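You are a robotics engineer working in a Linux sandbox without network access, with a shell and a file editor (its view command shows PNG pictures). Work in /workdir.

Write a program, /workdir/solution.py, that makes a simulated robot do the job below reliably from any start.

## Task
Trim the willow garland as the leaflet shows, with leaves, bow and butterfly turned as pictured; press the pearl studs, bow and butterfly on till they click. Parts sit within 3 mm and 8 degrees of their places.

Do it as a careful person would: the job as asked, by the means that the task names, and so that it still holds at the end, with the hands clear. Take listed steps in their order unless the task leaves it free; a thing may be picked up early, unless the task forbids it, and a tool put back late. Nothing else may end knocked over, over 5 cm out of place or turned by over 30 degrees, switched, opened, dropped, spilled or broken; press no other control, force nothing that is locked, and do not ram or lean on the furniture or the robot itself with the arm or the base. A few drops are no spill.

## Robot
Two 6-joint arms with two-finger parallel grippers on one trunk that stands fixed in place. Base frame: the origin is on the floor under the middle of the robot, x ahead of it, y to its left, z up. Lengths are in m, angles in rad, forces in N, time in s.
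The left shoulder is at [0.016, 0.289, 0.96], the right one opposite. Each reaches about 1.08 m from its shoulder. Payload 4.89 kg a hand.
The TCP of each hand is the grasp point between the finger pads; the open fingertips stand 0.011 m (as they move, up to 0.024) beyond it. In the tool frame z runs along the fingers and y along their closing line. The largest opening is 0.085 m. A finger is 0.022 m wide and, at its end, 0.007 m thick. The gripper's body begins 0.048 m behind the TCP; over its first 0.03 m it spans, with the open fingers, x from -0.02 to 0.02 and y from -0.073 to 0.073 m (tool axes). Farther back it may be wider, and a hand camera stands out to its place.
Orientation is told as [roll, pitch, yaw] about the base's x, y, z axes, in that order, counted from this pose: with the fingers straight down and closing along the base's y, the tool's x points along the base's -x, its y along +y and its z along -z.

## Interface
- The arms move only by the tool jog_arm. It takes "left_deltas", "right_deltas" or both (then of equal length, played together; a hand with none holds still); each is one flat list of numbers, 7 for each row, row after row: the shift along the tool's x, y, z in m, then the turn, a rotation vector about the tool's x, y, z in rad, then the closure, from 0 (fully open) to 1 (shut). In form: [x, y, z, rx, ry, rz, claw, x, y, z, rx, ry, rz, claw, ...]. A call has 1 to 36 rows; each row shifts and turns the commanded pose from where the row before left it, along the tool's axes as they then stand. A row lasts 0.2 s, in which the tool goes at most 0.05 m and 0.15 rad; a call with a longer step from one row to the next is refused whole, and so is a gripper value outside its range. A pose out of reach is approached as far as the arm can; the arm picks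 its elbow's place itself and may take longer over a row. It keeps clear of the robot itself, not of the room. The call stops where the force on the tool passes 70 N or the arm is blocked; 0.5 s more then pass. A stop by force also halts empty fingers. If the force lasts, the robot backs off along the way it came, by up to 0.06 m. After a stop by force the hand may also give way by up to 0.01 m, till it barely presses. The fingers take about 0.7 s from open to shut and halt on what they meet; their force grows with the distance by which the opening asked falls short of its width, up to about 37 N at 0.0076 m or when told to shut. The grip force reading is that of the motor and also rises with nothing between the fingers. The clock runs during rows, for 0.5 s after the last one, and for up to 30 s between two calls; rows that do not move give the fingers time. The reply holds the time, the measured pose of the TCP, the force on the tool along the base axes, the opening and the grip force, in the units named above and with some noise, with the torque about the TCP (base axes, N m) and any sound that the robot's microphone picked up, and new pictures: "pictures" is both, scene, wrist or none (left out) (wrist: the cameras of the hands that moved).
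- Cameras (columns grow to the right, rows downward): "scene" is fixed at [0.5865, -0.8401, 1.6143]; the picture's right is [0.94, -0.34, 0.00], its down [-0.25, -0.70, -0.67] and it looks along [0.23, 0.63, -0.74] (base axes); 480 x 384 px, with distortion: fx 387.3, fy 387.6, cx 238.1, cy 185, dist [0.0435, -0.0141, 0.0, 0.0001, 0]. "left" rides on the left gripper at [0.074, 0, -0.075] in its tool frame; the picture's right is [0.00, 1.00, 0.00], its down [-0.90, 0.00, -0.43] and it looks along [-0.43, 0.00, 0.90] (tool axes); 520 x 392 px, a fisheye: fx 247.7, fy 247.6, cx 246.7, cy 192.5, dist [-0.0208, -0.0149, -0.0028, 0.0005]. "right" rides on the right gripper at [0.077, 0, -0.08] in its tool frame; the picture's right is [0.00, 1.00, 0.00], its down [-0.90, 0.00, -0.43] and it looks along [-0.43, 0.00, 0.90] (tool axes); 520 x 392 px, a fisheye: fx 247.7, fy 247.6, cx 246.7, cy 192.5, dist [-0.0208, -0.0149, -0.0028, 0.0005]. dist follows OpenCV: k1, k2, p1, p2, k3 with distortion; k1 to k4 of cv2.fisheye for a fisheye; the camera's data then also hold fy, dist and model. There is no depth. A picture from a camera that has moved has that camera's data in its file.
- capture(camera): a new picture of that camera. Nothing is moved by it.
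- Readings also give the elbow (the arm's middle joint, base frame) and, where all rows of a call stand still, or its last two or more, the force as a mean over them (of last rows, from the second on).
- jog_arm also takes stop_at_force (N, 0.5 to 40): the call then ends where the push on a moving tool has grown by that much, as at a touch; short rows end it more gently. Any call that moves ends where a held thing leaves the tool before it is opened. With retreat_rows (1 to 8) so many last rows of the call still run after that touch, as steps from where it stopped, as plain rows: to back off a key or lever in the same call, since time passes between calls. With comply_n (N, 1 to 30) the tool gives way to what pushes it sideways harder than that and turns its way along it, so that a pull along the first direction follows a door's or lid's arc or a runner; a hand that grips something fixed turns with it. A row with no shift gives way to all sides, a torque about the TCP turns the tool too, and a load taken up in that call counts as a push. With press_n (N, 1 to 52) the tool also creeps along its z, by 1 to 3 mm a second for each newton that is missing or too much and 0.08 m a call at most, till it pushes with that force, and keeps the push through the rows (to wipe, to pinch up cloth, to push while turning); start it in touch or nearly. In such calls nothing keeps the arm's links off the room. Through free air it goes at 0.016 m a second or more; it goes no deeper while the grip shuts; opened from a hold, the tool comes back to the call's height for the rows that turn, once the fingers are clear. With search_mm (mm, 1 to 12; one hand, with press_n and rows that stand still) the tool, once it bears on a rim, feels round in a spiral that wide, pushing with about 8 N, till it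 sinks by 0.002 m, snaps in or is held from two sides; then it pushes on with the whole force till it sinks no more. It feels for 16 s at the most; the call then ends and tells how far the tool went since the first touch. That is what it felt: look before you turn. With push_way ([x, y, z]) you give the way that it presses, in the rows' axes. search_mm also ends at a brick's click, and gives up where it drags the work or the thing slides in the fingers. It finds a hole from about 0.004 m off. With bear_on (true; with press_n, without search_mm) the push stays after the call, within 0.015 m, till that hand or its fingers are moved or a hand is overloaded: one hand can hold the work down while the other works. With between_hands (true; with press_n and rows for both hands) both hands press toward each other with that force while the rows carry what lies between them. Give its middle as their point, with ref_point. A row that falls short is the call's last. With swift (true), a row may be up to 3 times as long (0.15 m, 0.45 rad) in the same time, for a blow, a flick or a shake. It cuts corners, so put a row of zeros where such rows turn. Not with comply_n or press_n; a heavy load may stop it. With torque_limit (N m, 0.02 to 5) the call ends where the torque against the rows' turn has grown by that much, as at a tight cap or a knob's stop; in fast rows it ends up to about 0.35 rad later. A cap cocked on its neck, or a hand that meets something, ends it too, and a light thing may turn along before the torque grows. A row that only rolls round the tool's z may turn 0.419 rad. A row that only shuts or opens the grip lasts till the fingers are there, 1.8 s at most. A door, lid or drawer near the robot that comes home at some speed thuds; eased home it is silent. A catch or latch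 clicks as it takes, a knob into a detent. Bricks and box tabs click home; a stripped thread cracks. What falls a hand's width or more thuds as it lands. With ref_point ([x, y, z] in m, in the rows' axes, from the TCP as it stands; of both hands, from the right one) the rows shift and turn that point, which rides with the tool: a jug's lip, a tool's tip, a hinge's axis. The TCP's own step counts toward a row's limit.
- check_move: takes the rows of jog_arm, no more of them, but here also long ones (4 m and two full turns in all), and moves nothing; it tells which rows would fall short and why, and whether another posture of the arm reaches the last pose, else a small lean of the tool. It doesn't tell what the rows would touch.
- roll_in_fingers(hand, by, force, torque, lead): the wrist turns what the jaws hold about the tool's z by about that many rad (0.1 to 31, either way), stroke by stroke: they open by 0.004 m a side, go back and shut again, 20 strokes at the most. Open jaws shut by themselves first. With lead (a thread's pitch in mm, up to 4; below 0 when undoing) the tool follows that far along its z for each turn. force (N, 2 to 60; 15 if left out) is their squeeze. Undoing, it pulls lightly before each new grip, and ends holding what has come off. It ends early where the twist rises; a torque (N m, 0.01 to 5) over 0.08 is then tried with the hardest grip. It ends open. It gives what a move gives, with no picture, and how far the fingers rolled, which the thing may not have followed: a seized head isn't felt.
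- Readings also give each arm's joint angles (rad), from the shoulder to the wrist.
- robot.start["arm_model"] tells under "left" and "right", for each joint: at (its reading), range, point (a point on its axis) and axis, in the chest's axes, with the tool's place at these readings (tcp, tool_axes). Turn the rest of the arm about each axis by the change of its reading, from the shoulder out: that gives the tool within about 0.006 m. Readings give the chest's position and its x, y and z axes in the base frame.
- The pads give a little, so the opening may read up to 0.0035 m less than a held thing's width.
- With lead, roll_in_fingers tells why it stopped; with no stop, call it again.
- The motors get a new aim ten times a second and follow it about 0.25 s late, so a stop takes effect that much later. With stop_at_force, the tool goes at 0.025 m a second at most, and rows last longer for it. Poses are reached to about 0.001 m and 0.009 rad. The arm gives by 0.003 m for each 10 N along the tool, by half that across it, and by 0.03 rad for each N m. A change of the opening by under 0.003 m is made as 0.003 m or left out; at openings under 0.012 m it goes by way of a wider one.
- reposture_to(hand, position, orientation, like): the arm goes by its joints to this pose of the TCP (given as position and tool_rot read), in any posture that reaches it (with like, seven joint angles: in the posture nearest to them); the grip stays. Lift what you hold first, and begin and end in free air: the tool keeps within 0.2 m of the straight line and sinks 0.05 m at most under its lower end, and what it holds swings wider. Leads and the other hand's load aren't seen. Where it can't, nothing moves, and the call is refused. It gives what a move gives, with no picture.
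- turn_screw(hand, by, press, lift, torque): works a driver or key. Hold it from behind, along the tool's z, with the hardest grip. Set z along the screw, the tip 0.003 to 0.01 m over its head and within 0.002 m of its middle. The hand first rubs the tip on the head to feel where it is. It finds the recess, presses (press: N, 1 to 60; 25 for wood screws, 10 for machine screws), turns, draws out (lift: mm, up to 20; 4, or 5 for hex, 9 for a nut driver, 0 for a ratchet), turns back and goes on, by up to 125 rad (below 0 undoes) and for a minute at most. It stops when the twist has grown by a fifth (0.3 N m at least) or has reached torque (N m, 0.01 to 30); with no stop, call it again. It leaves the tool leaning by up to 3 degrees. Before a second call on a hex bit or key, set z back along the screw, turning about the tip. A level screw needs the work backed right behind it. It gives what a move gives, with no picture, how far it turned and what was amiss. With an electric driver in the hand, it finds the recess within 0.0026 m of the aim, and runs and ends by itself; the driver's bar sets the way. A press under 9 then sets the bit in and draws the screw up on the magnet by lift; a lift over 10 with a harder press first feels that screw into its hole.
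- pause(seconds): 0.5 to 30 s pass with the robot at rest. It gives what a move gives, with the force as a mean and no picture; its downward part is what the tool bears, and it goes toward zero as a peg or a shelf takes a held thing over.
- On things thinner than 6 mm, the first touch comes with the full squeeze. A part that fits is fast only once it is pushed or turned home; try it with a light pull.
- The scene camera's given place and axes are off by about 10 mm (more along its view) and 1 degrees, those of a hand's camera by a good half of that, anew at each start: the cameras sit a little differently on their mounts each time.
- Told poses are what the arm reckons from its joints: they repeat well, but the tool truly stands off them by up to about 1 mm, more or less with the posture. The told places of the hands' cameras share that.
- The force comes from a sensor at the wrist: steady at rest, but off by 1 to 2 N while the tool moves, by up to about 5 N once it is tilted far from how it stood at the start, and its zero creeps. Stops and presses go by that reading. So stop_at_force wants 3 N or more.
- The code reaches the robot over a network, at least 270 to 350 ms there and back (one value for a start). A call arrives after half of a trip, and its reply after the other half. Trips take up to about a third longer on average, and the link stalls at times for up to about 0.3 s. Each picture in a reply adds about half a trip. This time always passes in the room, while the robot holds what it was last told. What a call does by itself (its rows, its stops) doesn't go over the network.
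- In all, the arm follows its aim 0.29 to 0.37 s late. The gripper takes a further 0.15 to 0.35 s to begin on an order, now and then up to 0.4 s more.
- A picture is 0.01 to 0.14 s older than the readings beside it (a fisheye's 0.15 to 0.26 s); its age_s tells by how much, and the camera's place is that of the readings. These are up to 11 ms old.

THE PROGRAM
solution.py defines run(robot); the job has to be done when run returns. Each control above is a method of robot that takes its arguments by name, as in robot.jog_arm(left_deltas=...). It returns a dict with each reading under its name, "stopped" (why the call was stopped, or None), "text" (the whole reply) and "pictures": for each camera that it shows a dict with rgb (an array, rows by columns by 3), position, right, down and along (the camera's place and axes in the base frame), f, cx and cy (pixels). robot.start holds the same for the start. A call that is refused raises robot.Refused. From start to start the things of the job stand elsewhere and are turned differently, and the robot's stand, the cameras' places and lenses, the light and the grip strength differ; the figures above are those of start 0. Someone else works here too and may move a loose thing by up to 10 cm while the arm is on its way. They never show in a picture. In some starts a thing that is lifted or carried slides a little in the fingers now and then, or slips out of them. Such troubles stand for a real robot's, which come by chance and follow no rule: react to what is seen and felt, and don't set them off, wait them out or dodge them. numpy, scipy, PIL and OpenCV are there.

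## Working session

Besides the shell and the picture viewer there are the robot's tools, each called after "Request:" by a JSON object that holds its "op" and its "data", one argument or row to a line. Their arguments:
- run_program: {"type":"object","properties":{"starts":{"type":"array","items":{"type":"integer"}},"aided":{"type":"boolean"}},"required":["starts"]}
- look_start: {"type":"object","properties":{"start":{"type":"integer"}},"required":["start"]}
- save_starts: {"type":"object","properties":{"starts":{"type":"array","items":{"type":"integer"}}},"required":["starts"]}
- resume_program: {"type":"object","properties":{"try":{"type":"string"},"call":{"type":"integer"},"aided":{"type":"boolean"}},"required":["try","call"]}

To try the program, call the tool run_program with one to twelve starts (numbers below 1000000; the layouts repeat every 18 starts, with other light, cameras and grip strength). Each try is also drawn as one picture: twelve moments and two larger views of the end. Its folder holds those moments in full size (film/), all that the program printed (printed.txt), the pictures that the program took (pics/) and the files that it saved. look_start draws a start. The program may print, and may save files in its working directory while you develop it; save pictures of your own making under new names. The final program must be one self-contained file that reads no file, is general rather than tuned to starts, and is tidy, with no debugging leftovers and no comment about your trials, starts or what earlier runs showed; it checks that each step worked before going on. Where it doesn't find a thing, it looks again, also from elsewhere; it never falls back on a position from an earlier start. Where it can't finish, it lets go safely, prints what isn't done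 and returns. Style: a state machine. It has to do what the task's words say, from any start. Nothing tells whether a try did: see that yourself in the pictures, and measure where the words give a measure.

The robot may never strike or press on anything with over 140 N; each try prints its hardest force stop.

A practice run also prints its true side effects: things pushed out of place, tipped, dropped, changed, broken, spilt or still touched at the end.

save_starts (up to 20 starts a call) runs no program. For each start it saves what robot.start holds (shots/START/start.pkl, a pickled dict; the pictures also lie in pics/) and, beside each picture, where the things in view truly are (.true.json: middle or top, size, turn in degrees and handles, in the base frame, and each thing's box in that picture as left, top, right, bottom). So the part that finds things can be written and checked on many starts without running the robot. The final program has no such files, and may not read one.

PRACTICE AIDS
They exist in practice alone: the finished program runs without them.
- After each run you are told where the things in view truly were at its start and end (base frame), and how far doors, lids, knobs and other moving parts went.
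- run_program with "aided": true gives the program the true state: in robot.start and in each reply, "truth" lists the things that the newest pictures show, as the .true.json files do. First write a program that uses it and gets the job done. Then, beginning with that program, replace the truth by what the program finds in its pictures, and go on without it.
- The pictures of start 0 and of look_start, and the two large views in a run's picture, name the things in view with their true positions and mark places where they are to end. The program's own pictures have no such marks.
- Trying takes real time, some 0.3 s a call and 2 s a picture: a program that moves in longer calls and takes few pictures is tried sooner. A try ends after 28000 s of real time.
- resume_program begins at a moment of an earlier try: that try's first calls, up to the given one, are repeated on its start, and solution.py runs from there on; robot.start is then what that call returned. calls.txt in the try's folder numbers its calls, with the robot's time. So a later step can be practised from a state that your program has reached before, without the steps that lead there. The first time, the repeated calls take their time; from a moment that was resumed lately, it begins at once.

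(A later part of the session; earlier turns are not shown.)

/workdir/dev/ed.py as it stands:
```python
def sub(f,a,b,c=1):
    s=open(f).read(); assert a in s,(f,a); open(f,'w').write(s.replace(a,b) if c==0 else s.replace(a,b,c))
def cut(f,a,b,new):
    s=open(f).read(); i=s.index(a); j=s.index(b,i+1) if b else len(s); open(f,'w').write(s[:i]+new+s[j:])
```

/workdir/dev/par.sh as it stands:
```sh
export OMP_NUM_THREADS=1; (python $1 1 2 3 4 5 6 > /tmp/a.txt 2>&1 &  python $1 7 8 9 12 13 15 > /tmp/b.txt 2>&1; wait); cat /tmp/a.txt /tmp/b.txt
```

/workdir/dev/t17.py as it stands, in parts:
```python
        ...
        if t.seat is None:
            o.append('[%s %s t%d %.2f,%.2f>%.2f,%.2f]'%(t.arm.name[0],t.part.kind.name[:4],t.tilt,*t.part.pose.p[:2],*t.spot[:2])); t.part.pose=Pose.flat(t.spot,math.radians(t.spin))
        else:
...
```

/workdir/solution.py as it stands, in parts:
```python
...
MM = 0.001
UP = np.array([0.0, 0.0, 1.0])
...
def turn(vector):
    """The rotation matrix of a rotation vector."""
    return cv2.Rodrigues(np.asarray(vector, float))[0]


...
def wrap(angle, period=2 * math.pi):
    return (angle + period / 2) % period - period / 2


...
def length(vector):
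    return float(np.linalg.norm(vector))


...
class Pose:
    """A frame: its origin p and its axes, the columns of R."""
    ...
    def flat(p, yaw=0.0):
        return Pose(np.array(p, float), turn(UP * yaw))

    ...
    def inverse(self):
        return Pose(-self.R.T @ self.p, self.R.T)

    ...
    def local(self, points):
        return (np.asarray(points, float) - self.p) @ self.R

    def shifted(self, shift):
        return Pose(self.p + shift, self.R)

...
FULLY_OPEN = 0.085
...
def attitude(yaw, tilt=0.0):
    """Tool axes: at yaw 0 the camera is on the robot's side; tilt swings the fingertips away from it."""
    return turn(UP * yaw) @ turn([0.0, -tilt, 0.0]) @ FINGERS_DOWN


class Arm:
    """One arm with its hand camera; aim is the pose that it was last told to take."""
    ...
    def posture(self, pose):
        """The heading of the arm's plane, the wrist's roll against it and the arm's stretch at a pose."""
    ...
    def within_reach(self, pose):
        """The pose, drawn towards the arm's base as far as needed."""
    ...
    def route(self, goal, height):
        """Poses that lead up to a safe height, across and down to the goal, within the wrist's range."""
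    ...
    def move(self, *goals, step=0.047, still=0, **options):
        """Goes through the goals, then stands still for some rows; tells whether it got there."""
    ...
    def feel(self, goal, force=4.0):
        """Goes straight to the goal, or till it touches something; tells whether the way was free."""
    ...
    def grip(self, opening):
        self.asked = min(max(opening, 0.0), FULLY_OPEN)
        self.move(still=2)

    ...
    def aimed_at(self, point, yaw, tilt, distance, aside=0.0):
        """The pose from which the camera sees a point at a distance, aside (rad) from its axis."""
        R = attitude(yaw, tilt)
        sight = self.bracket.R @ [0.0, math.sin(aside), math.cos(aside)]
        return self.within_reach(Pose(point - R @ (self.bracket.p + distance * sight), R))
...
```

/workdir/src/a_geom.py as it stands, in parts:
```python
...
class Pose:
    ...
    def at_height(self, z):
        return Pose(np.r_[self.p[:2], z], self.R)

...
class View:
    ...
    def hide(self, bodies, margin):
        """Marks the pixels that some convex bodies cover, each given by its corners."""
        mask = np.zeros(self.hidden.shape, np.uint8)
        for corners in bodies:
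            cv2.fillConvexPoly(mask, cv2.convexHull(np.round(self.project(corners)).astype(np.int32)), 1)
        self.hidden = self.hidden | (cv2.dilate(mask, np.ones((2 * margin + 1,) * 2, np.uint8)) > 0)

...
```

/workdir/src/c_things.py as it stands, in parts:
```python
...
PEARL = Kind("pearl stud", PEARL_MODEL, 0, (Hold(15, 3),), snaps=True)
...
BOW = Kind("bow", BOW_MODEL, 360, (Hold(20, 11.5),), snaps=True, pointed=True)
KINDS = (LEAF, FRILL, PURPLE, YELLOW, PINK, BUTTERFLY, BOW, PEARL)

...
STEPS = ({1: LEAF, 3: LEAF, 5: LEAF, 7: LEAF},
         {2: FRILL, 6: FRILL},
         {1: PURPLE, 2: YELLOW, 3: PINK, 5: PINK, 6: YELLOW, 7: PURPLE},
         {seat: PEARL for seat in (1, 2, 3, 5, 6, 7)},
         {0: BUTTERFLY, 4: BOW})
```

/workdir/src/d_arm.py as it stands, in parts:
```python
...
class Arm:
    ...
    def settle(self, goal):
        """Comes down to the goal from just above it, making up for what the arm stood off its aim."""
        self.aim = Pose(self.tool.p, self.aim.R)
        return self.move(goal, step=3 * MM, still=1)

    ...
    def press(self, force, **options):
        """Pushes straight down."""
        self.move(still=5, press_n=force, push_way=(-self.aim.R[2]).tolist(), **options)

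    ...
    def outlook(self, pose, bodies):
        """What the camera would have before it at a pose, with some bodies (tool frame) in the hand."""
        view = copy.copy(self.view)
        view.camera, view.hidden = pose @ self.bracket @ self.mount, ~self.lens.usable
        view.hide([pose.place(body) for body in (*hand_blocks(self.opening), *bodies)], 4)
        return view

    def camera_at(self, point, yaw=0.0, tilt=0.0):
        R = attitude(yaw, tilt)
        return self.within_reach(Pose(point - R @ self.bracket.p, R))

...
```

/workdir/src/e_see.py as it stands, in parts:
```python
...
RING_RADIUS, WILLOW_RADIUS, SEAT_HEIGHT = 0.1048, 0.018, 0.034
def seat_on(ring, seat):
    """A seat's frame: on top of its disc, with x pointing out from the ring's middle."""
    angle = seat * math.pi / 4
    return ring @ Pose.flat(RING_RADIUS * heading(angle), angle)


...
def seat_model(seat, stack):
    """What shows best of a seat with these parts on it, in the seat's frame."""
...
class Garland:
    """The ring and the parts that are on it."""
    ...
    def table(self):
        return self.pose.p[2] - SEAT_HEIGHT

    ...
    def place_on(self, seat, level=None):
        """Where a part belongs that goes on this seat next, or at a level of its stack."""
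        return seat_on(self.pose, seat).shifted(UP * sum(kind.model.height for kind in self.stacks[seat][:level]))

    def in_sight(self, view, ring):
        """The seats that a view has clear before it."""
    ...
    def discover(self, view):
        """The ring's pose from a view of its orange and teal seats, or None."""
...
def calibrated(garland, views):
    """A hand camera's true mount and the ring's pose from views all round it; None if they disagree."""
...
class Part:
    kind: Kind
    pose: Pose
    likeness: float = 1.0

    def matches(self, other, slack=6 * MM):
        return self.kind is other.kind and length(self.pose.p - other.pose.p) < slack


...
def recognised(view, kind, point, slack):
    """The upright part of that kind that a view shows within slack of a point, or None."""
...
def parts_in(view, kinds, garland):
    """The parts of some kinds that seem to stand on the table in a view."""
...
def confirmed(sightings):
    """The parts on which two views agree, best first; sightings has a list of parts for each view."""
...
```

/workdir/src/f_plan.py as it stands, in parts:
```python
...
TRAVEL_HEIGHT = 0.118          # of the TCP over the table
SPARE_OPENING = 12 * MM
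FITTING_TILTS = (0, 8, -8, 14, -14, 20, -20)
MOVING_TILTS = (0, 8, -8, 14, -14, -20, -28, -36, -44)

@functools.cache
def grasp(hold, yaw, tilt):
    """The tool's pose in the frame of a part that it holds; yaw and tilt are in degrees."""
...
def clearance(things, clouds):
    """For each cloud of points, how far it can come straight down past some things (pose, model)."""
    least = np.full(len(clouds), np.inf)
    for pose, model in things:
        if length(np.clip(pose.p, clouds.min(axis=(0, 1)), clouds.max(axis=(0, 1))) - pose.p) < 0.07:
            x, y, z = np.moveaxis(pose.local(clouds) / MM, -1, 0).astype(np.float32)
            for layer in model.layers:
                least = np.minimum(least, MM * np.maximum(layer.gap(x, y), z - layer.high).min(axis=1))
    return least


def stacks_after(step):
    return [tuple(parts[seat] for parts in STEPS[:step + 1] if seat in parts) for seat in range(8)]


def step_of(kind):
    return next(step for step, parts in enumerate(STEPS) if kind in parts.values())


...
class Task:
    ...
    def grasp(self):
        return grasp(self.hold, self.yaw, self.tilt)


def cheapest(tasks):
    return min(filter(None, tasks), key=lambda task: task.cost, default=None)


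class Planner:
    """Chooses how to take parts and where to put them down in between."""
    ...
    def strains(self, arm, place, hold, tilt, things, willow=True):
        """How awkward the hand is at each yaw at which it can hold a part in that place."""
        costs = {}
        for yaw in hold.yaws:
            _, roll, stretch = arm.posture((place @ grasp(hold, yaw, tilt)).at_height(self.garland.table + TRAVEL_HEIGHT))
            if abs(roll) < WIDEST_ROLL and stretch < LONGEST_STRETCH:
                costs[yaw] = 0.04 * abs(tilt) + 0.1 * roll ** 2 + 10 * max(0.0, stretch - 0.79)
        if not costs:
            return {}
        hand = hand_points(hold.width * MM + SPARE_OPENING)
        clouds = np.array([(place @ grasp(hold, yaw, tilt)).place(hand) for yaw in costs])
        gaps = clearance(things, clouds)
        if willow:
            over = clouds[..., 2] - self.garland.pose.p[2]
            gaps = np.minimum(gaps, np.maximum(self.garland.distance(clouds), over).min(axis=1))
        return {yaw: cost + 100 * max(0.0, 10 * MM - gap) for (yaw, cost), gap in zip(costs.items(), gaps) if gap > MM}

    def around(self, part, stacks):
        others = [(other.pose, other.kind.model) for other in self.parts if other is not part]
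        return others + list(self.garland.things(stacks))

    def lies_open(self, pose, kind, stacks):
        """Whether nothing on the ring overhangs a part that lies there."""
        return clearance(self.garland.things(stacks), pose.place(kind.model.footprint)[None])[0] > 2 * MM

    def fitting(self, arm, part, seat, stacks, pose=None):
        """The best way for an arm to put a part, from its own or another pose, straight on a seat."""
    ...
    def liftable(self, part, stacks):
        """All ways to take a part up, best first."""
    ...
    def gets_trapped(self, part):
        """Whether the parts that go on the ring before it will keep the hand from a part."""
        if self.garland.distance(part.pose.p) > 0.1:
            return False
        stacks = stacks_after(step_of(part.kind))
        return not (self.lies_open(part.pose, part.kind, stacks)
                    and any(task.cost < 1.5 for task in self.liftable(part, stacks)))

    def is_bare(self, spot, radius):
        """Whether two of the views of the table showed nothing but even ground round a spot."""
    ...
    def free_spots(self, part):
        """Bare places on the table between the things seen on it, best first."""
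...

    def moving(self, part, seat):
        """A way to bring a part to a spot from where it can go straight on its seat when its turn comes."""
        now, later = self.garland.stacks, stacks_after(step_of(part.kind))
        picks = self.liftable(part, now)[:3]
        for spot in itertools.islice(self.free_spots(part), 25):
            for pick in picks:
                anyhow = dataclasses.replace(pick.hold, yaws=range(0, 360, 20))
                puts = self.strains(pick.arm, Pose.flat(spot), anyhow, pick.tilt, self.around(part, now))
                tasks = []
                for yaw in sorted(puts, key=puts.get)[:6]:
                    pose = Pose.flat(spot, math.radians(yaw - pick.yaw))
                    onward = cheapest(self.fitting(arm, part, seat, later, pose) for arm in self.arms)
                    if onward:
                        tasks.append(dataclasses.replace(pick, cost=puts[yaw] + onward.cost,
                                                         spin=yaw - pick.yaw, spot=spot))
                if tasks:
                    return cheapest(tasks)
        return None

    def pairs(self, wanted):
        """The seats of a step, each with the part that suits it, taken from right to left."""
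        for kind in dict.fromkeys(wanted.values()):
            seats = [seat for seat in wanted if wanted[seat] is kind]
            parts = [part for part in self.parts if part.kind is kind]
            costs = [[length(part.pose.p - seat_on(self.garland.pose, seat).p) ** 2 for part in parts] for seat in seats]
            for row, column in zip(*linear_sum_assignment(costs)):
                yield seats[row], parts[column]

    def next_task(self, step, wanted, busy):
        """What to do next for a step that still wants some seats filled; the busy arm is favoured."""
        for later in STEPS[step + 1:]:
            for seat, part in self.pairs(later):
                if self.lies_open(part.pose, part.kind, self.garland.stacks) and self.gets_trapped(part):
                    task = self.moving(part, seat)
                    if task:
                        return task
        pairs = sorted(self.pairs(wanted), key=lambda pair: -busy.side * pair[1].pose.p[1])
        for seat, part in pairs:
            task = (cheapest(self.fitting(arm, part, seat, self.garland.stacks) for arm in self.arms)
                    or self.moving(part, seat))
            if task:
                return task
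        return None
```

```bash
cd /workdir; python - <<'E'
exec(open('dev/ed.py').read())
f='src/f_plan.py'
cut(f,'    def moving(self, part, seat):','    def pairs','''    def moving(self, part, seat):
        """A way to bring a part to a spot from where it can go straight on its seat when its turn comes."""
        now, later = self.garland.stacks, stacks_after(step_of(part.kind))
        picks = self.liftable(part, now)[:3]
        for spot in itertools.islice(self.free_spots(part), 15):
            for pick in picks:
                anyhow = dataclasses.replace(pick.hold, yaws=range(0, 360, 20))
                puts = self.strains(pick.arm, Pose.flat(spot), anyhow, pick.tilt, self.around(part, now))
                tasks = []
                for yaw in sorted(puts, key=puts.get)[:4]:
                    pose = Pose.flat(spot, math.radians(yaw - pick.yaw))
                    onward = cheapest(self.fitting(arm, part, seat, later, pose) for arm in self.arms)
                    if onward:
                        tasks.append(dataclasses.replace(pick, cost=0.3 * puts[yaw] + onward.cost,
                                                         spin=yaw - pick.yaw, spot=spot))
                if tasks:
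                    return cheapest(tasks)
        return None

''')
cut(f,'        for seat, part in pairs:',None,'''        for seat, part in pairs:
            task = cheapest(self.fitting(arm, part, seat, self.garland.stacks) for arm in self.arms)
            if task is None or task.cost > AWKWARD and not part.shifted:
                task = self.moving(part, seat) or task
            if task:
                return task
        return None
''')
sub(f,"FITTING_TILTS =","AWKWARD = 1.5                  # the cost of a task at which its part is first moved to a better spot\nFITTING_TILTS =")
sub(f,"task.cost < 1.5","task.cost < AWKWARD")
sub(f,"if self.lies_open(part.pose, part.kind, self.garland.stacks) and self.gets_trapped(part):","if not part.shifted and self.gets_trapped(part):")
sub(f,'''        stacks = stacks_after(step_of(part.kind))
        return not (self.lies_open(part.pose, part.kind, stacks)
                    and any(task.cost < AWKWARD for task in self.liftable(part, stacks)))''','''        stacks = stacks_after(step_of(part.kind))
        things = self.around(part, stacks)
        costs = [cost for arm in self.arms
                 for cost in self.strains(arm, part.pose, part.kind.holds[0], 0, things).values()]
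        return not self.lies_open(part.pose, part.kind, stacks) or min(costs, default=AWKWARD) >= AWKWARD''')
sub(f,'''        clouds = np.array([(place @ grasp(hold, yaw, tilt)).place(hand) for yaw in costs])
''','''        hand = hand[grasp(hold, 0, tilt).place(hand)[:, 2] + place.p[2] < self.garland.table + TALLEST]
        clouds = np.array([(place @ grasp(hold, yaw, tilt)).place(hand) for yaw in costs], np.float32)
''')
sub(f,"SPARE_OPENING =","TALLEST = 0.085                # more than anything of the kit stands over the table\nSPARE_OPENING =")
cut(f,'    least = np.full(len(clouds), np.inf)','            for layer in model','''    least, low, high = np.full(len(clouds), np.inf), clouds.min(axis=(0, 1)), clouds.max(axis=(0, 1))
    for pose, model in things:
        if length((np.clip(pose.p, low, high) - pose.p)[:2]) < model.radius + 0.01:
            x, y, z = np.moveaxis(pose.local(clouds) / MM, -1, 0).astype(np.float32)
''')
sub(f,"@functools.cache\ndef grasp","@functools.lru_cache(5000)\ndef grasp")
sub('src/e_see.py','''    likeness: float = 1.0
''','''    likeness: float = 1.0
    shifted: bool = False      # the robot has put it where it is
''')
sub('dev/t17.py',"t.part.pose=Pose","t.part.shifted=True; t.part.pose=Pose")
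E
cat > src/g_job.py <<'E'


# ---------------------------------------------------------------- the job

# Camera places (x, y) from which the ring is sought.
RING_LOOKOUTS = ((0.72, 0.08), (0.64, 0.0), (0.78, 0.2), (0.6, 0.25), (0.8, -0.05), (0.5, 0.1))
# Views round the ring that calibrate a camera: yaw, tilt, distance, and angle off the camera's axis.
CALIBRATION_VIEWS = ((0, 0.3, 0.23, 0), (1.3, 0.3, 0.23, 0), (2.3, -0.2, 0.21, -0.1), (0, -0.15, 0.21, -0.05),
                     (-2.3, -0.2, 0.21, -0.1), (-1.3, 0.2, 0.22, -0.05))
# Rounds of camera places from which parts are sought: ahead of the ring, beside it, over the table, and tilt.
SURVEYS = ([(-0.15, y, 0.29, 0.0) for y in (0.04, 0.24, 0.44)] + [(0.0, y, 0.29, 0.15) for y in (0.44, 0.24, 0.04)],
           [(-0.19, y, 0.24, 0.1) for y in (-0.02, 0.12, 0.26, 0.4, 0.54)]
           + [(-0.05, y, 0.24, 0.0) for y in (0.54, 0.4, 0.26, 0.12, -0.02)]
           + [(0.07, y, 0.27, 0.2) for y in (0.05, 0.2, 0.35, 0.5)])
NEEDED = collections.Counter(kind for parts in STEPS for kind in parts.values())
PEG_HEIGHT = 0.029
MOST_SETBACKS = 8              # in a row, with no part put on


class Job:
    """The state machine: each state is a method that does one thing and returns the next state."""

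    def __init__(self, robot):
        self.arms = [Arm(robot, "right"), Arm(robot, "left")]
        self.arm = self.arms[1]
        self.garland, self.parts = Garland(), []
        self.planner = Planner(self.arms, self.garland, self.parts)
        self.seat_heights = {}
        self.rest_height = max(arm.tool.p[2] for arm in self.arms)
        self.task = self.held = self.trouble = None
        self.setbacks = self.surveys = 0

    def run(self):
        state = self.find_ring
        while state:
            state = state()

    # ------------------------------------------------------------ helpers

    @property
    def travel_height(self):
        return self.garland.table + TRAVEL_HEIGHT if self.garland.pose else self.rest_height

    def go(self, pose):
        return self.arm.move(*self.arm.route(pose, self.travel_height))

    def look_from(self, pose):
        return self.arm.look(*self.arm.route(pose, self.travel_height))

    def rise(self):
        return self.arm.move(self.arm.aim.at_height(max(self.travel_height, self.arm.aim.p[2])))

    def park(self):
        self.go(Pose(np.array([0.5, 0.42 * self.arm.side, self.rest_height]), attitude(0)))

    def use(self, arm):
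        """Makes an arm the working one, with the other out of its way."""
        if arm is not self.arm:
            self.park()
            self.arm = arm
        if arm in self.seat_heights:
            self.garland.pose = self.garland.pose.at_height(self.seat_heights[arm])

    def setback(self, trouble, state):
        """Notes what went wrong and goes on with a state, unless that has happened too often."""
        print("Setback:", trouble)
        self.trouble = trouble
        self.setbacks += 1
        return state if self.setbacks <= MOST_SETBACKS else self.give_up

    def wanted(self):
        """The first unfinished step, and the parts that it still wants by seat."""
        for step, parts in enumerate(STEPS):
            wanted = {seat: kind for seat, kind in parts.items() if kind not in self.garland.stacks[seat]}
            if wanted:
                return step, wanted
        return None, {}

    def missing(self):
        """How many parts of each kind are neither on the ring nor known on the table."""
        return NEEDED - collections.Counter([*itertools.chain(*self.garland.stacks), *(part.kind for part in self.parts)])

    def enlist(self, found):
        for part in found:
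            if self.missing()[part.kind] and not any(part.matches(known, 12 * MM) for known in self.parts):
                self.parts.append(part)
                self.planner.table_points.append(part.pose.p)

    def goal(self):
        """Where the task's part is to be."""
        task = self.task
        place = Pose.flat(task.spot) if task.seat is None else self.garland.place_on(task.seat)
        return place @ Pose.flat([0, 0, 0], math.radians(task.spin))

    def tool_for(self, above):
        """The tool's pose that has the held part so far above its goal."""
        return self.goal().shifted(UP * above) @ self.held.inverse()

    def height(self):
        """How far the held part is above its goal."""
        return (self.arm.tool @ self.held).p[2] - self.goal().p[2]

    def holding(self):
        return abs(self.arm.opening - self.task.hold.width * MM) < 3.5 * MM

    def let_go(self):
        self.arm.grip(self.task.hold.width * MM + 9 * MM)
        self.held = None

    def measure_held(self, view):
        """Measures the part in the fingers, then hides it in the view; tells whether it was seen."""
        kind, seen = self.task.part.kind, True
        if kind is not PEARL:
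            expected = self.arm.tool @ self.held
            part = measured([view], kind, Pose.flat(expected.p, expected.yaw))
            seen = part.likeness > 0.4
            if seen:
                self.held = self.arm.tool.inverse() @ part.pose
        view.hide([(self.arm.tool @ self.held).place(kind.model.hull)], 4)
        return seen

    # ------------------------------------------------------------ states: looking

    def find_ring(self):
        for arm in self.arms:
            self.use(arm)
            for x, y in RING_LOOKOUTS:
                view = self.look_from(arm.camera_at([x, y * arm.side, self.rest_height + 0.04]))
                self.garland.pose = self.garland.discover(view)
                if self.garland.pose:
                    return self.calibrate
        self.trouble = "the ring was not found"
        return self.give_up

    def calibrate(self):
        """Finds how the working arm's camera truly sits, from views all round the ring."""
        arm, middle = self.arm, self.garland.pose.p
        bearing = arm.posture(Pose(middle, attitude(0)))[0]
        views = [self.look_from(arm.aimed_at(middle, bearing + yaw, tilt, distance + 0.01 * self.setbacks, aside))
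                 for yaw, tilt, distance, aside in CALIBRATION_VIEWS]
        found = calibrated(self.garland, views)
        if found is None:
            self.garland.pose = next(filter(None, map(self.garland.discover, views[::-1])), self.garland.pose)
            return self.setback("the views of the ring disagree", self.calibrate)
        arm.mount, self.garland.pose = found
        self.seat_heights[arm] = self.garland.pose.p[2]
        self.planner.table_points += [seat_on(self.garland.pose, seat).p for seat in range(8)]
        self.scan(SURVEYS[0], KINDS)
        waiting = [other for other in self.arms if other not in self.seat_heights]
        if waiting:
            self.use(waiting[0])
        return self.calibrate if waiting else self.choose

    def scan(self, places, kinds):
        """Looks for parts of some kinds on the working arm's side of the table."""
        arm, ring = self.arm, self.garland.pose
        arm.asked = FULLY_OPEN
        views = [self.look_from(arm.camera_at(ring.place([x, y * arm.side, z - SEAT_HEIGHT]), ring.yaw, tilt))
                 for x, y, z, tilt in places]
        self.planner.table_views += views
        self.enlist(confirmed([parts_in(view, kinds, self.garland) for view in views]))

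    def survey(self):
        """Looks the whole table over again for what is missing."""
        self.surveys += 1
        for arm in sorted(self.arms, key=lambda arm: arm is not self.arm):
            if self.missing():
                self.use(arm)
                self.scan(SURVEYS[self.surveys % len(SURVEYS)], list(self.missing()))
        return self.choose

    def search_near(self):
        """Looks for the task's part round where it was last known."""
        arm, part = self.arm, self.task.part
        if part in self.parts:
            self.parts.remove(part)
        arm.asked = FULLY_OPEN
        middle = np.r_[part.pose.p[:2], self.garland.table]
        bearing = arm.posture(Pose(middle, attitude(0)))[0]
        views = [self.look_from(arm.camera_at(middle + turn(UP * bearing) @ offset, bearing, 0.1))
                 for offset in ([-0.07, -0.07, 0.27], [-0.11, 0.0, 0.29], [-0.07, 0.07, 0.27])]
        self.enlist(confirmed([parts_in(view, [part.kind], self.garland) for view in views]))
        return self.choose

    def choose(self):
        step, wanted = self.wanted()
        if not wanted:
            return self.finish
        if self.missing() and not self.surveys:
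            return self.survey
        self.task = self.planner.next_task(step, wanted, self.arm)
        if self.task is None:
            self.setbacks += 2
            self.parts[:] = [part for part in self.parts if part.kind not in wanted.values()]
            names = " or ".join(dict.fromkeys(kind.name for kind in wanted.values()))
            return self.setback(f"no {names} was found within reach", self.survey)
        self.use(self.task.arm)
        return self.approach

    # ------------------------------------------------------------ states: taking a part

    def approach(self):
        """Goes over the part and measures it."""
        task, part = self.task, self.task.part
        self.arm.asked = task.hold.width * MM + SPARE_OPENING
        view = self.look_from((part.pose @ task.grasp).at_height(self.travel_height))
        found = recognised(view, part.kind, np.r_[part.pose.p[:2], self.garland.table], 15 * MM)
        if found is None:
            return self.setback(f"the {part.kind.name} is not where it was", self.search_near)
        turned = wrap(found.pose.yaw - part.pose.yaw, math.radians(part.kind.period)) if part.kind.period else 0.0
        moved = length(found.pose.p - part.pose.p) > 6 * MM or abs(turned) > 0.2
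        part.pose = Pose.flat(found.pose.p, part.pose.yaw + turned)
        return self.setback(f"the {part.kind.name} has moved", self.choose) if moved else self.descend

    def descend(self):
        """Brings the open fingers down round the part, and checks that it stands between them."""
        arm, part = self.arm, self.task.part
        above, pose = arm.view, part.pose @ self.task.grasp
        arm.move(arm.within_reach(pose.at_height(arm.aim.p[2] - 0.02)), pose.shifted(UP * 0.024))
        if arm.feel(pose, 4 * MM, 5.0) or arm.tool.p[2] - pose.p[2] < 2.5 * MM:
            found = measured([above, arm.look()], part.kind, part.pose)
            if found.likeness > 0.3 and found.matches(part, 3 * MM):
                part.pose = found.pose
                return self.close
        self.rise()
        return self.setback(f"the fingers did not come down round the {part.kind.name}", self.approach)

    def close(self):
        arm, task = self.arm, self.task
        pose = task.part.pose @ task.grasp
        if length((pose.p - arm.tool.p)[:2]) > 1.5 * MM or pose.p[2] < arm.tool.p[2] - 1.2 * MM:
            arm.move(pose.shifted(UP * 3 * MM), pose, step=3 * MM)
        arm.grip(0.0)
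        if not self.holding():
            arm.grip(task.hold.width * MM + SPARE_OPENING)
            self.rise()
            return self.setback(f"the fingers did not close on the {task.part.kind.name}", self.approach)
        held = arm.tool.inverse() @ task.part.pose
        self.held = Pose(held.p * [1, 0, 1], held.R)
        return self.set_down if task.seat is None else self.carry

    def lost(self):
        """The part has left the fingers."""
        self.task.part.pose = self.arm.tool @ self.held
        self.held = None
        self.rise()
        return self.setback(f"the {self.task.part.kind.name} slipped out", self.search_near)

    def set_down(self):
        """Puts the held part on its spot on the table."""
        arm, part = self.arm, self.task.part
        self.go(self.tool_for(12 * MM))
        if self.holding():
            arm.feel(self.tool_for(-1.5 * MM))
        if not self.holding():
            return self.lost
        part.pose, part.shifted = self.goal(), True
        self.let_go()
        self.rise()
        return self.choose

    # ------------------------------------------------------------ states: putting it on

    def lookout(self):
        """The pose near the seat from which the camera sees the ring best, past the held part."""
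        arm, above = self.arm, self.tool_for(0.0).at_height(self.travel_height)
        frame, body = turn(UP * (self.goal().yaw + math.radians(self.task.yaw))), self.held.place(self.task.part.kind.model.hull)

        def worth(pose):
            seats = self.garland.in_sight(arm.outlook(pose, [body]), self.garland.pose)
            return min(len(seats), 5) + 1.5 * (self.task.seat in seats) - 15 * length(pose.p - above.p)

        poses = [above.shifted(frame @ [ahead, aside, 0]) for ahead in (0, 0.03, 0.06, -0.04, -0.08)
                 for aside in (0, 0.04, -0.04)]
        inside = [pose for pose in poses if length((pose.p - self.garland.pose.p)[:2]) < RING_RADIUS + 0.04]
        return max(filter(arm.reaches, inside), key=worth, default=above)

    def carry(self):
        """Brings the part over the ring and measures both."""
        view = self.look_from(self.lookout())
        if not self.holding():
            return self.lost
        self.measure_held(view)
        if not self.garland.follow(view, self.task.seat):
            return self.setback("the ring is not where it was", self.refind_ring)
        return self.thread

    def refind_ring(self):
        arm, ring = self.arm, self.garland.pose
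        for yaw in (0.0, 0.8, -0.8):
            view = self.look_from(arm.aimed_at(ring.p, ring.yaw + yaw, 0.0, 0.28, -0.4))
            if self.held:
                view.hide([(arm.tool @ self.held).place(self.task.part.kind.model.hull)], 4)
            self.garland.pose = (self.garland.discover(view) or ring).at_height(ring.p[2])
            if self.garland.follow(view):
                break
        return self.carry if self.held else self.choose

    def thread(self):
        """Lowers the part over its peg, feeling for the hole if it bears on the peg."""
        arm, kind = self.arm, self.task.part.kind
        tip = seat_on(self.garland.pose, self.task.seat).p[2] + seat_model(self.task.seat, ()).height
        clear, rest = tip - self.goal().p[2] + 3 * MM, 3.5 * MM if kind.snaps else -0.5 * MM
        arm.clicked = False
        self.go(self.tool_for(clear + 8 * MM))
        if self.holding():
            arm.settle(self.tool_for(clear))
            arm.feel(self.tool_for(rest))
        for searches in range(4):
            if not self.holding():
                return self.lost
            if self.height() < max(rest + 1.2 * MM, 1.8 * MM):
                return self.straighten if searches and kind.pointed else self.seat
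            if searches < 3:
                arm.press(8, search_mm=4)
        self.rise()
        return self.setback(f"the {kind.name} did not go over its peg", self.carry)

    def straighten(self):
        """Turns the part on its peg, since it may have rolled in the fingers."""
        arm = self.arm
        for _ in range(2):
            self.measure_held(arm.look())
            part = arm.tool @ self.held
            error = wrap(self.goal().yaw - part.yaw)
            if abs(error) < 0.035 or arm.clicked:
                break
            straight = Pose(part.p, turn(UP * error) @ part.R) @ self.held.inverse()
            arm.move(straight.shifted(UP * 2.5 * MM), straight, step=2.5 * MM)
        return self.seat

    def seat(self):
        """Presses the part till it clicks, if it is one that does, and lets go."""
        arm, kind = self.arm, self.task.part.kind
        for force in (5, 16, 25) if kind.snaps else ():
            if not arm.clicked:
                arm.press(force)
        self.let_go()
        return self.thumb if kind.snaps and not arm.clicked else self.verify

    def thumb(self):
        """Presses on the part's top with the shut fingertips."""
        arm, task = self.arm, self.task
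        top = self.goal().shifted(UP * task.part.kind.model.height) @ grasp(SHUT_TIPS, task.yaw, task.tilt)
        arm.move(arm.aim.at_height(top.p[2] + 12 * MM))
        arm.grip(0.0)
        arm.move(top.shifted(UP * 5 * MM), step=3 * MM)
        for force in (5, 25, 40):
            if not arm.clicked:
                arm.press(force)
        self.rise()
        arm.grip(task.hold.width * MM + SPARE_OPENING)
        return self.verify

    def verify(self):
        """Checks from above that the part sits on its seat as it should."""
        arm, task, kind = self.arm, self.task, self.task.part.kind
        view = arm.look(arm.aim.at_height(self.travel_height))
        self.garland.follow(view)
        goal = self.goal()
        found = measured([view], kind, goal)
        there = arm.clicked if kind.snaps else found.likeness > 0.5 and length(found.pose.p - goal.p) < 2.5 * MM
        if not there:
            task.part.pose = goal
            return self.setback(f"the {kind.name} does not sit on its seat", self.search_near)
        self.garland.stacks[task.seat] += (kind,)
        self.parts.remove(task.part)
        self.setbacks = 0
        return self.choose

    # ------------------------------------------------------------ states: ending

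    def give_up(self):
        print("Giving up:", self.trouble)
        if self.held:
            self.task.seat, self.task.spot = None, next(self.planner.free_spots(self.task.part), self.task.part.pose.p)
            self.set_down()
        return self.finish

    def finish(self):
        self.park()
        undone = [f"{kind.name} on seat {seat}" for parts in STEPS for seat, kind in parts.items()
                  if kind not in self.garland.stacks[seat]]
        print("Not done: " + ", ".join(undone) if undone else "The garland is trimmed.")


def run(robot):
    Job(robot).run()
E
sed -i 's/^KINDS = (LEAF/SHUT_TIPS = Hold(0, 0)\nKINDS = (LEAF/' src/c_things.py
cat > dev/hook.py <<'E'


import pickle, time, traceback
LOG = open("trace.txt", "w", buffering=1)
def say(*a): print(*a, file=LOG)
def mm(v): return "(" + ",".join("%.1f" % (1000 * x) for x in v) + ")"
def dumpP(p): return None if p is None else (p.p, p.R)
SHOTS = []
_play, _look = Arm.play, Arm.look
def play(self, rows, **o):
    r = _play(self, rows, **o); t = self.reply["text"]; self.robot.calls = getattr(self.robot, "calls", 0) + 1
    heard = re.findall(r"heard:.*", t)
    if self.reply["stopped"] or heard or "press_n" in o or "stop_at_force" in o:
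        j = JOB; h = "h%.1f %s" % (1000 * j.height(), mm((self.tool @ j.held).p[:2] - j.goal().p[:2])) if j.held else "z%.1f" % (1000 * (self.tool.p[2] - j.garland.table))
        say("     #%d" % self.robot.calls, {k: v for k, v in o.items() if k != "push_way"}, h, "w%.1f" % (1000 * self.opening), "F", np.round(self.reply[self.name + "_ft_force"]).tolist(), (self.reply["stopped"] or "")[:130], *heard)
    return r
def look(self, *g):
    v = _look(self, *g); j = JOB; t = j.task
    SHOTS.append(dict(state=STATE, hand=self.name, pic=self.reply["pictures"].get(self.name), tool=dumpP(self.tool), mount=dumpP(self.mount), gains=self.gains, opening=self.opening, t=self.reply["time"],
                      ring=dumpP(j.garland.pose), stacks=[[KINDS.index(k) for k in s] for s in j.garland.stacks], held=dumpP(j.held),
                      task=t and dict(kind=KINDS.index(t.part.kind), pose=dumpP(t.part.pose), seat=t.seat, yaw=t.yaw, tilt=t.tilt, spin=t.spin)))
    return v
Arm.play, Arm.look = play, look
_measured, _follow = measured, Garland.follow
def measured(views, kind, pose, *a):
    p = _measured(views, kind, pose, *a)
    if STATE in ("approach", "descend", "carry", "verify", "straighten", "inspect"):
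        say("     s%d fit %.2f" % (len(SHOTS) - 1, p.likeness), mm((p.pose.p - pose.p)[:2]), "%.1fdeg" % math.degrees(wrap(p.pose.yaw - pose.yaw)))
    return p
def follow(self, view, favourite=None):
    old = self.pose; r = _follow(self, view, favourite)
    say("     s%d ring" % (len(SHOTS) - 1), r, len(self.in_sight(view, self.pose)), mm((self.pose.p - old.p)[:2]), "%.1fdeg" % math.degrees(wrap(self.pose.yaw - old.yaw)))
    return r
Garland.follow = follow
_setback = Job.setback
def setback(self, trouble, state):
    say("  !! " + trouble); return _setback(self, trouble, state)
Job.setback = setback
def run(robot):
    global JOB, STATE
    JOB = j = Job(robot); state = j.find_ring
    try:
        while state:
            STATE = state.__name__; t = j.task
            if STATE == "approach":
                say("== %.0fs" % j.arm.reply.get("time", 0), t.arm.name, t.part.kind.name, mm(t.part.pose.p[:2]), "seat", t.seat, "yaw", t.yaw, "tilt", t.tilt, "spin", t.spin, "cost %.1f" % t.cost)
            else: say("  " + STATE)
            state = state()
            if STATE == "calibrate": say("   ", mm(j.garland.pose.p), mm(j.arm.mount.p), [(p.kind.name[:4], round(p.likeness, 2)) for p in j.parts if p.likeness < 0.8], {k.name: n for k, n in j.missing().items()})
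    except Exception:
        say(traceback.format_exc()); print(traceback.format_exc()[-400:])
    say("end %.0fs" % j.arm.reply["time"]); pickle.dump(SHOTS, open("shots.pkl", "wb"))
E
cat > dev/build.sh <<'E'
cd /workdir; if [ "$1" = final ]; then cat src/*.py > solution.py; else cat src/*.py dev/hook.py > solution.py; fi; python -m pyflakes solution.py 2>/dev/null | head; python -c "import solution"; rm -rf __pycache__
E
sh dev/build.sh; sh dev/par.sh dev/t17.py | grep -v found
```

```text
   l3 l1 r5 r7 r6 l2 l2 l1 l3 r6 r5 r7 r6 r5 [r pear t-20 1.01,-0.17>0.87,-0.23] r7 l2 l3 l1 l4 [r butt t-20 1.04,-0.31>0.90,-0.29] r0t14 1s
   r1t14 [r leaf t-20 1.05,-0.46>0.89,-0.29] r7t8 r5 l3 l2 r6 r6 r5t8 r7t8 l3 l1t8 l2 l1t8 l2 l3 [r pear t-36 1.08,-0.30>0.90,-0.31] r6 r5 r7t8 r0t14 l4 1s
   l3 l1 r7 r5 r6 l2 l2 l1 l3 r7t8 r5 [r yell t-20 1.02,-0.30>0.92,-0.40] r6 r6 r7t8 r5 l3 l2 l1 l4 r0t8 1s
   l3 r1 r5 r7 r6 l2 l2 r1 [r purp t-20 1.04,-0.41>0.79,-0.38] r7 r5 r6 l3 l2 l1 l3 r7t14 r6 r5 r0 l4 1s
   r1t8 r7 r5 l3 l2 r6t8 r5 r7 r6 l2 r1 l3 l2 l1t8 l3 r7t14 r5 r6 [r butt t-28 1.05,-0.33>0.91,-0.41] r0 l4 1s
   [l yell t0 0.80,0.15>0.74,0.20] [r pear t8 0.96,-0.15>0.87,-0.22] r7 r5 l3 l1 l2 r6t14 r5 r7t8 r6 l1 l3 l2 l2 l1 r3 r5 r6 r7 r0t8 l4 1s
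   [r purp t0 0.81,-0.17>0.79,-0.23] r7 r5 l1 r3 r6 l2 l1 l2 r3 r5 r6t8 r7 r7t14 r6 r5 r3 l1 l2 l4 r0t8 1s
   [r pear t8 0.95,-0.16>0.84,-0.24] r7 r5 l3 l1 l2 r6 [r yell t-28 1.07,-0.37>0.80,-0.43] r6 r5 r7 l3 l2 l1 l2 l1 r3 r5 r6 r7 r0t8 l4 1s
   [r pear t8 0.95,-0.15>0.87,-0.22] r7 r5 l3 l1 l2 r6 [r pink t14 1.02,-0.34>0.95,-0.35] r5 r6 [r purp t14 1.00,-0.22>0.91,-0.35] r7 r3 l2 l1 l3 l2 l1 r5 r6 r7 r0t8 l4 1s
   [r pear t8 0.97,-0.23>0.94,-0.25] [r leaf t-28 1.08,-0.48>0.81,-0.32] r5 r7 r1 r3 r6 l2 l3 l2t8 r1 [r purp t14 1.02,-0.39>0.81,-0.32] r6 r5 r7 r6 r5 r3 r7 l2 l1 l4 r0t8 1s
   [r yell t0 0.87,-0.16>0.79,-0.23] r7 r5 l1 r3 r6t14 l2 l2 l1 l3 r6 r5 r7 r7t14 r6 r5 r3 l2 l1 l4 [r butt t0 0.95,-0.34>0.88,-0.35] r0t8 1s
   [r yell t0 0.88,-0.20>0.85,-0.28] r5 r7t8 l3 r1t14 r6 l2 l1t8 l2 l3 r7t8 [r pink t14 1.02,-0.38>0.91,-0.37] r5 r6 [r pear t-36 1.08,-0.29>0.90,-0.31] r7t8 r6 r5 l1t8 l3 l2 l4 [r butt t14 1.00,-0.50>0.91,-0.45] r0t14 1s
```

```bash
cd /workdir; python - <<'E'
exec(open('dev/ed.py').read())
sub('src/f_plan.py','''        things = self.around(part, stacks)
        costs = [cost for arm in self.arms
                 for cost in self.strains(arm, part.pose, part.kind.holds[0], 0, things).values()]''','''        things, hold = self.around(part, stacks), part.kind.holds[0]
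        costs = [cost for arm in self.arms for tilt in FITTING_TILTS if abs(tilt) <= hold.steepest
                 for cost in self.strains(arm, part.pose, hold, tilt, things).values()]''')
E
sh dev/build.sh; sh dev/par.sh dev/t17.py | grep -o '\[r pear[^]]*\]'
```

```text
[r pear t-20 1.01,-0.17>0.87,-0.23]
[r pear t-36 1.08,-0.30>0.90,-0.31]
[r pear t-36 1.08,-0.29>0.90,-0.31]
```

Request:
{"op": "run_program", "data": {
  "starts": [20,25]
}}

```text
start 20: the program ran to its end; ended at 2 s after 1 calls; force stops 0; side effects: none; picture: runs/008_start20/film.png
truly, at the start (base frame, m): willow ring middle [0.83, -0.059, 0.772], turned -79.0 degrees; leaf pair middle [0.654, 0.11, 0.745], turned -73.0 degrees; leaf pair middle [0.641, 0.261, 0.745], turned 109.0 degrees; leaf pair middle [0.69, -0.214, 0.745], turned 129.0 degrees; leaf pair middle [1.05, -0.465, 0.745], turned 9.0 degrees; lace frill middle [0.894, 0.241, 0.745], turned -140.0 degrees; lace frill middle [0.815, -0.505, 0.745], turned 48.0 degrees; pink wooden flower middle [0.73, 0.115, 0.745], turned -66.0 degrees; pink wooden flower middle [0.979, -0.339, 0.745], turned 10.0 degrees; yellow wooden flower middle [0.848, -0.383, 0.745], turned -4.0 degrees; yellow wooden flower middle [0.816, 0.155, 0.745], turned 13.0 degrees; purple wooden flower middle [0.825, -0.238, 0.745], turned -61.0 degrees; purple wooden flower middle [0.753, 0.369, 0.745], turned 126.0 degrees; pearl stud middle [0.827, 0.278, 0.749], turned -137.0 degrees; pearl stud middle [0.902, -0.437, 0.749], turned 18.0 degrees; pearl stud middle [0.592, 0.182, 0.749], turned 70.0 degrees
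truly, at the end (base frame, m): willow ring middle [0.83, -0.059, 0.772], turned -79.0 degrees; leaf pair middle [0.654, 0.11, 0.745], turned -73.0 degrees; leaf pair middle [0.641, 0.261, 0.745], turned 109.0 degrees; leaf pair middle [0.69, -0.214, 0.745], turned 129.0 degrees; leaf pair middle [1.05, -0.465, 0.745], turned 9.0 degrees; lace frill middle [0.894, 0.241, 0.745], turned -140.0 degrees; lace frill middle [0.815, -0.505, 0.745], turned 48.0 degrees; pink wooden flower middle [0.73, 0.115, 0.745], turned -66.0 degrees; pink wooden flower middle [0.979, -0.339, 0.745], turned 10.0 degrees; yellow wooden flower middle [0.848, -0.383, 0.745], turned -4.0 degrees; yellow wooden flower middle [0.816, 0.155, 0.745], turned 13.0 degrees; purple wooden flower middle [0.825, -0.238, 0.745], turned -61.0 degrees; purple wooden flower middle [0.753, 0.369, 0.745], turned 126.0 degrees; pearl stud middle [0.827, 0.278, 0.749], turned -137.0 degrees; pearl stud middle [0.902, -0.437, 0.749], turned 18.0 degrees; pearl stud middle [0.592, 0.182, 0.749], turned 70.0 degrees
turn self.play(rows, **options)
           ~~~~~~~~~^^^^^^^^^^^^^^^^^
  File "solution.py", line 1630, in play
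    r = _play(self, rows, **o); t = self.reply["text"]; self.robot.calls = getattr(self.robot, "calls", 0) + 1
                                                                           ~~~~~~~~~~~~~~~~~~~~~~~~~~~~~~~~^~~
TypeError: unsupported operand type(s) for +: 'function' and 'int'

start 25: the program ran to its end; ended at 2 s after 1 calls; force stops 0; side effects: none; picture: runs/008_start25/film.png
truly, at the start (base frame, m): willow ring middle [0.794, -0.024, 0.772], turned -79.0 degrees; leaf pair middle [0.626, 0.136, 0.745], turned -68.0 degrees; leaf pair middle [0.596, 0.263, 0.745], turned -84.0 degrees; leaf pair middle [0.695, -0.247, 0.745], turned -84.0 degrees; leaf pair middle [0.905, -0.422, 0.745], turned -141.0 degrees; lace frill middle [0.743, 0.415, 0.745], turned 106.0 degrees; lace frill middle [0.771, -0.436, 0.745], turned -68.0 degrees; pink wooden flower middle [0.673, 0.187, 0.745], turned -79.0 degrees; pink wooden flower middle [0.829, -0.318, 0.745], turned 15.0 degrees; yellow wooden flower middle [0.969, -0.229, 0.745], turned -23.0 degrees; yellow wooden flower middle [0.875, 0.197, 0.745], turned -131.0 degrees; purple wooden flower middle [0.809, -0.169, 0.745], turned -43.0 degrees; purple wooden flower middle [0.925, 0.305, 0.745], turned 142.0 degrees; pearl stud middle [0.92, 0.228, 0.749], turned -131.0 degrees; pearl stud middle [1.002, -0.294, 0.749], turned -112.0 degrees; pearl stud middle [0.929, -0.279, 0.749], turned 143.0 degrees
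truly, at the end (base frame, m): willow ring middle [0.794, -0.024, 0.772], turned -79.0 degrees; leaf pair middle [0.626, 0.136, 0.745], turned -68.0 degrees; leaf pair middle [0.596, 0.263, 0.745], turned -84.0 degrees; leaf pair middle [0.695, -0.247, 0.745], turned -84.0 degrees; leaf pair middle [0.905, -0.422, 0.745], turned -141.0 degrees; lace frill middle [0.743, 0.415, 0.745], turned 106.0 degrees; lace frill middle [0.771, -0.436, 0.745], turned -68.0 degrees; pink wooden flower middle [0.673, 0.187, 0.745], turned -79.0 degrees; pink wooden flower middle [0.829, -0.318, 0.745], turned 15.0 degrees; yellow wooden flower middle [0.969, -0.229, 0.745], turned -23.0 degrees; yellow wooden flower middle [0.875, 0.197, 0.745], turned -131.0 degrees; purple wooden flower middle [0.809, -0.169, 0.745], turned -43.0 degrees; purple wooden flower middle [0.925, 0.305, 0.745], turned 142.0 degrees; pearl stud middle [0.92, 0.228, 0.749], turned -131.0 degrees; pearl stud middle [1.002, -0.294, 0.749], turned -112.0 degrees; pearl stud middle [0.929, -0.279, 0.749], turned 143.0 degrees
turn self.play(rows, **options)
           ~~~~~~~~~^^^^^^^^^^^^^^^^^
  File "solution.py", line 1630, in play
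    r = _play(self, rows, **o); t = self.reply["text"]; self.robot.calls = getattr(self.robot, "calls", 0) + 1
                                                                           ~~~~~~~~~~~~~~~~~~~~~~~~~~~~~~~~^~~
TypeError: unsupported operand type(s) for +: 'function' and 'int'
```

```bash
cd /workdir; sed -i 's/self.robot.calls = getattr(self.robot, "calls", 0) + 1/CALLS[0] += 1/; s/% self.robot.calls/% CALLS[0]/; s/^SHOTS = \[\]/SHOTS, CALLS = [], [0]/' dev/hook.py; sh dev/build.sh; wc -l src/*.py solution.py
```

```text
   217 src/a_geom.py
   258 src/b_fit.py
   105 src/c_things.py
   185 src/d_arm.py
   264 src/e_see.py
   202 src/f_plan.py
   388 src/g_job.py
  1671 solution.py
  3290 total
```

Request:
{"op": "run_program", "data": {
  "starts": [20,25]
}}

```text
start 20: the program ran to its end; ended at 913 s after 330 calls; force stops 0; side effects: none; picture: runs/009_start20/film.png
truly, at the start (base frame, m): willow ring middle [0.83, -0.059, 0.772], turned -79.0 degrees; leaf pair middle [0.654, 0.11, 0.745], turned -73.0 degrees; leaf pair middle [0.641, 0.261, 0.745], turned 109.0 degrees; leaf pair middle [0.69, -0.214, 0.745], turned 129.0 degrees; leaf pair middle [1.05, -0.465, 0.745], turned 9.0 degrees; lace frill middle [0.894, 0.241, 0.745], turned -140.0 degrees; lace frill middle [0.815, -0.505, 0.745], turned 48.0 degrees; pink wooden flower middle [0.73, 0.115, 0.745], turned -66.0 degrees; pink wooden flower middle [0.979, -0.339, 0.745], turned 10.0 degrees; yellow wooden flower middle [0.848, -0.383, 0.745], turned -4.0 degrees; yellow wooden flower middle [0.816, 0.155, 0.745], turned 13.0 degrees; purple wooden flower middle [0.825, -0.238, 0.745], turned -61.0 degrees; purple wooden flower middle [0.753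, 0.369, 0.745], turned 126.0 degrees; pearl stud middle [0.827, 0.278, 0.749], turned -137.0 degrees; pearl stud middle [0.902, -0.437, 0.749], turned 18.0 degrees; pearl stud middle [0.592, 0.182, 0.749], turned 70.0 degrees
truly, at the end (base frame, m): willow ring middle [0.823, -0.052, 0.772], turned -85.0 degrees; leaf pair middle [0.742, 0.014, 0.779], turned -38.0 degrees; leaf pair middle [0.89, 0.029, 0.779], turned 53.0 degrees; leaf pair middle [0.756, -0.133, 0.779], turned -131.0 degrees; leaf pair middle [0.904, -0.119, 0.779], turned 138.0 degrees; lace frill middle [0.813, 0.052, 0.779], turned -163.0 degrees; lace frill middle [0.833, -0.156, 0.779], turned 71.0 degrees; pink wooden flower middle [0.742, 0.015, 0.79], turned -100.0 degrees; pink wooden flower middle [0.756, -0.133, 0.79], turned -13.0 degrees; yellow wooden flower middle [0.833, -0.156, 0.79], turned 34.0 degrees; yellow wooden flower middle [0.813, 0.052, 0.79], turned 36.0 degrees; purple wooden flower middle [0.904, -0.119, 0.79], turned -42.0 degrees; purple wooden flower middle [0.89, 0.029, 0.79], turned 116.0 degrees; pearl stud middle [0.89, 0.029, 0.804], turned -156.0 degrees; pearl stud middle [0.833, -0.157, 0.804], turned 33.0 degrees; pearl stud middle [0.813, 0.052, 0.804], turned 49.0 degrees
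Setback: the pearl stud is not where it was
Setback: the fingers did not come down round the purple flower
Setback: the purple flower is not where it was
The garland is trimmed.

start 25: the program ran to its end; ended at 344 s after 84 calls; force stops 0; side effects: none; picture: runs/009_start25/film.png
truly, at the start (base frame, m): willow ring middle [0.794, -0.024, 0.772], turned -79.0 degrees; leaf pair middle [0.626, 0.136, 0.745], turned -68.0 degrees; leaf pair middle [0.596, 0.263, 0.745], turned -84.0 degrees; leaf pair middle [0.695, -0.247, 0.745], turned -84.0 degrees; leaf pair middle [0.905, -0.422, 0.745], turned -141.0 degrees; lace frill middle [0.743, 0.415, 0.745], turned 106.0 degrees; lace frill middle [0.771, -0.436, 0.745], turned -68.0 degrees; pink wooden flower middle [0.673, 0.187, 0.745], turned -79.0 degrees; pink wooden flower middle [0.829, -0.318, 0.745], turned 15.0 degrees; yellow wooden flower middle [0.969, -0.229, 0.745], turned -23.0 degrees; yellow wooden flower middle [0.875, 0.197, 0.745], turned -131.0 degrees; purple wooden flower middle [0.809, -0.169, 0.745], turned -43.0 degrees; purple wooden flower middle [0.925, 0.305, 0.745], turned 142.0 degrees; pearl stud middle [0.92, 0.228, 0.749], turned -131.0 degrees; pearl stud middle [1.002, -0.294, 0.749], turned -112.0 degrees; pearl stud middle [0.929, -0.279, 0.749], turned 143.0 degrees
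truly, at the end (base frame, m): willow ring middle [0.818, -0.336, 0.78], turned -50.0 degrees; leaf pair middle [0.626, 0.136, 0.745], turned -68.0 degrees; leaf pair middle [0.596, 0.263, 0.745], turned -84.0 degrees; leaf pair middle [0.695, -0.247, 0.745], turned -84.0 degrees; leaf pair middle [0.922, -0.344, 0.78], turned -177.0 degrees; lace frill middle [0.743, 0.415, 0.745], turned 106.0 degrees; lace frill middle [0.771, -0.436, 0.745], turned -68.0 degrees; pink wooden flower middle [0.673, 0.187, 0.745], turned -79.0 degrees; pink wooden flower middle [0.829, -0.318, 0.745], turned 15.0 degrees; yellow wooden flower middle [0.969, -0.229, 0.745], turned -23.0 degrees; yellow wooden flower middle [0.875, 0.197, 0.745], turned -131.0 degrees; purple wooden flower middle [0.792, -0.228, 0.745], turned -102.0 degrees; purple wooden flower middle [0.925, 0.305, 0.745], turned 142.0 degrees; pearl stud middle [0.92, 0.228, 0.749], turned -131.0 degrees; pearl stud middle [1.002, -0.294, 0.749], turned -112.0 degrees; pearl stud middle [0.931, -0.277, 0.749], turned 141.0 degrees
Setback: the leaf pair did not go over its peg
Setback: the ring is not where it was
Setback: the ring is not where it was
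Setback: the ring is not where it was
Setback: the ring is not where it was
Setback: the ring is not where it was
Setback: the ring is not where it was
Setback: the ring is not where it was
Setback: the ring is not where it was
Giving up: the ring is not where it was
Not done: leaf pair on seat 1, leaf pair on seat 3, leaf pair on seat 5, leaf pair on seat 7, lace frill on seat 2, lace frill on seat 6, purple flower on seat 1, yellow flower on seat 2, pink flower on seat 3, pink flower on seat 5, yellow flower on seat 6, purple flower on seat 7, pearl stud on seat 1, pearl stud on seat 2, pearl stud on seat 3, pearl stud on seat 5, pearl stud on seat 6, pearl stud on seat 7, butterfly on seat 0, bow on seat 4
```

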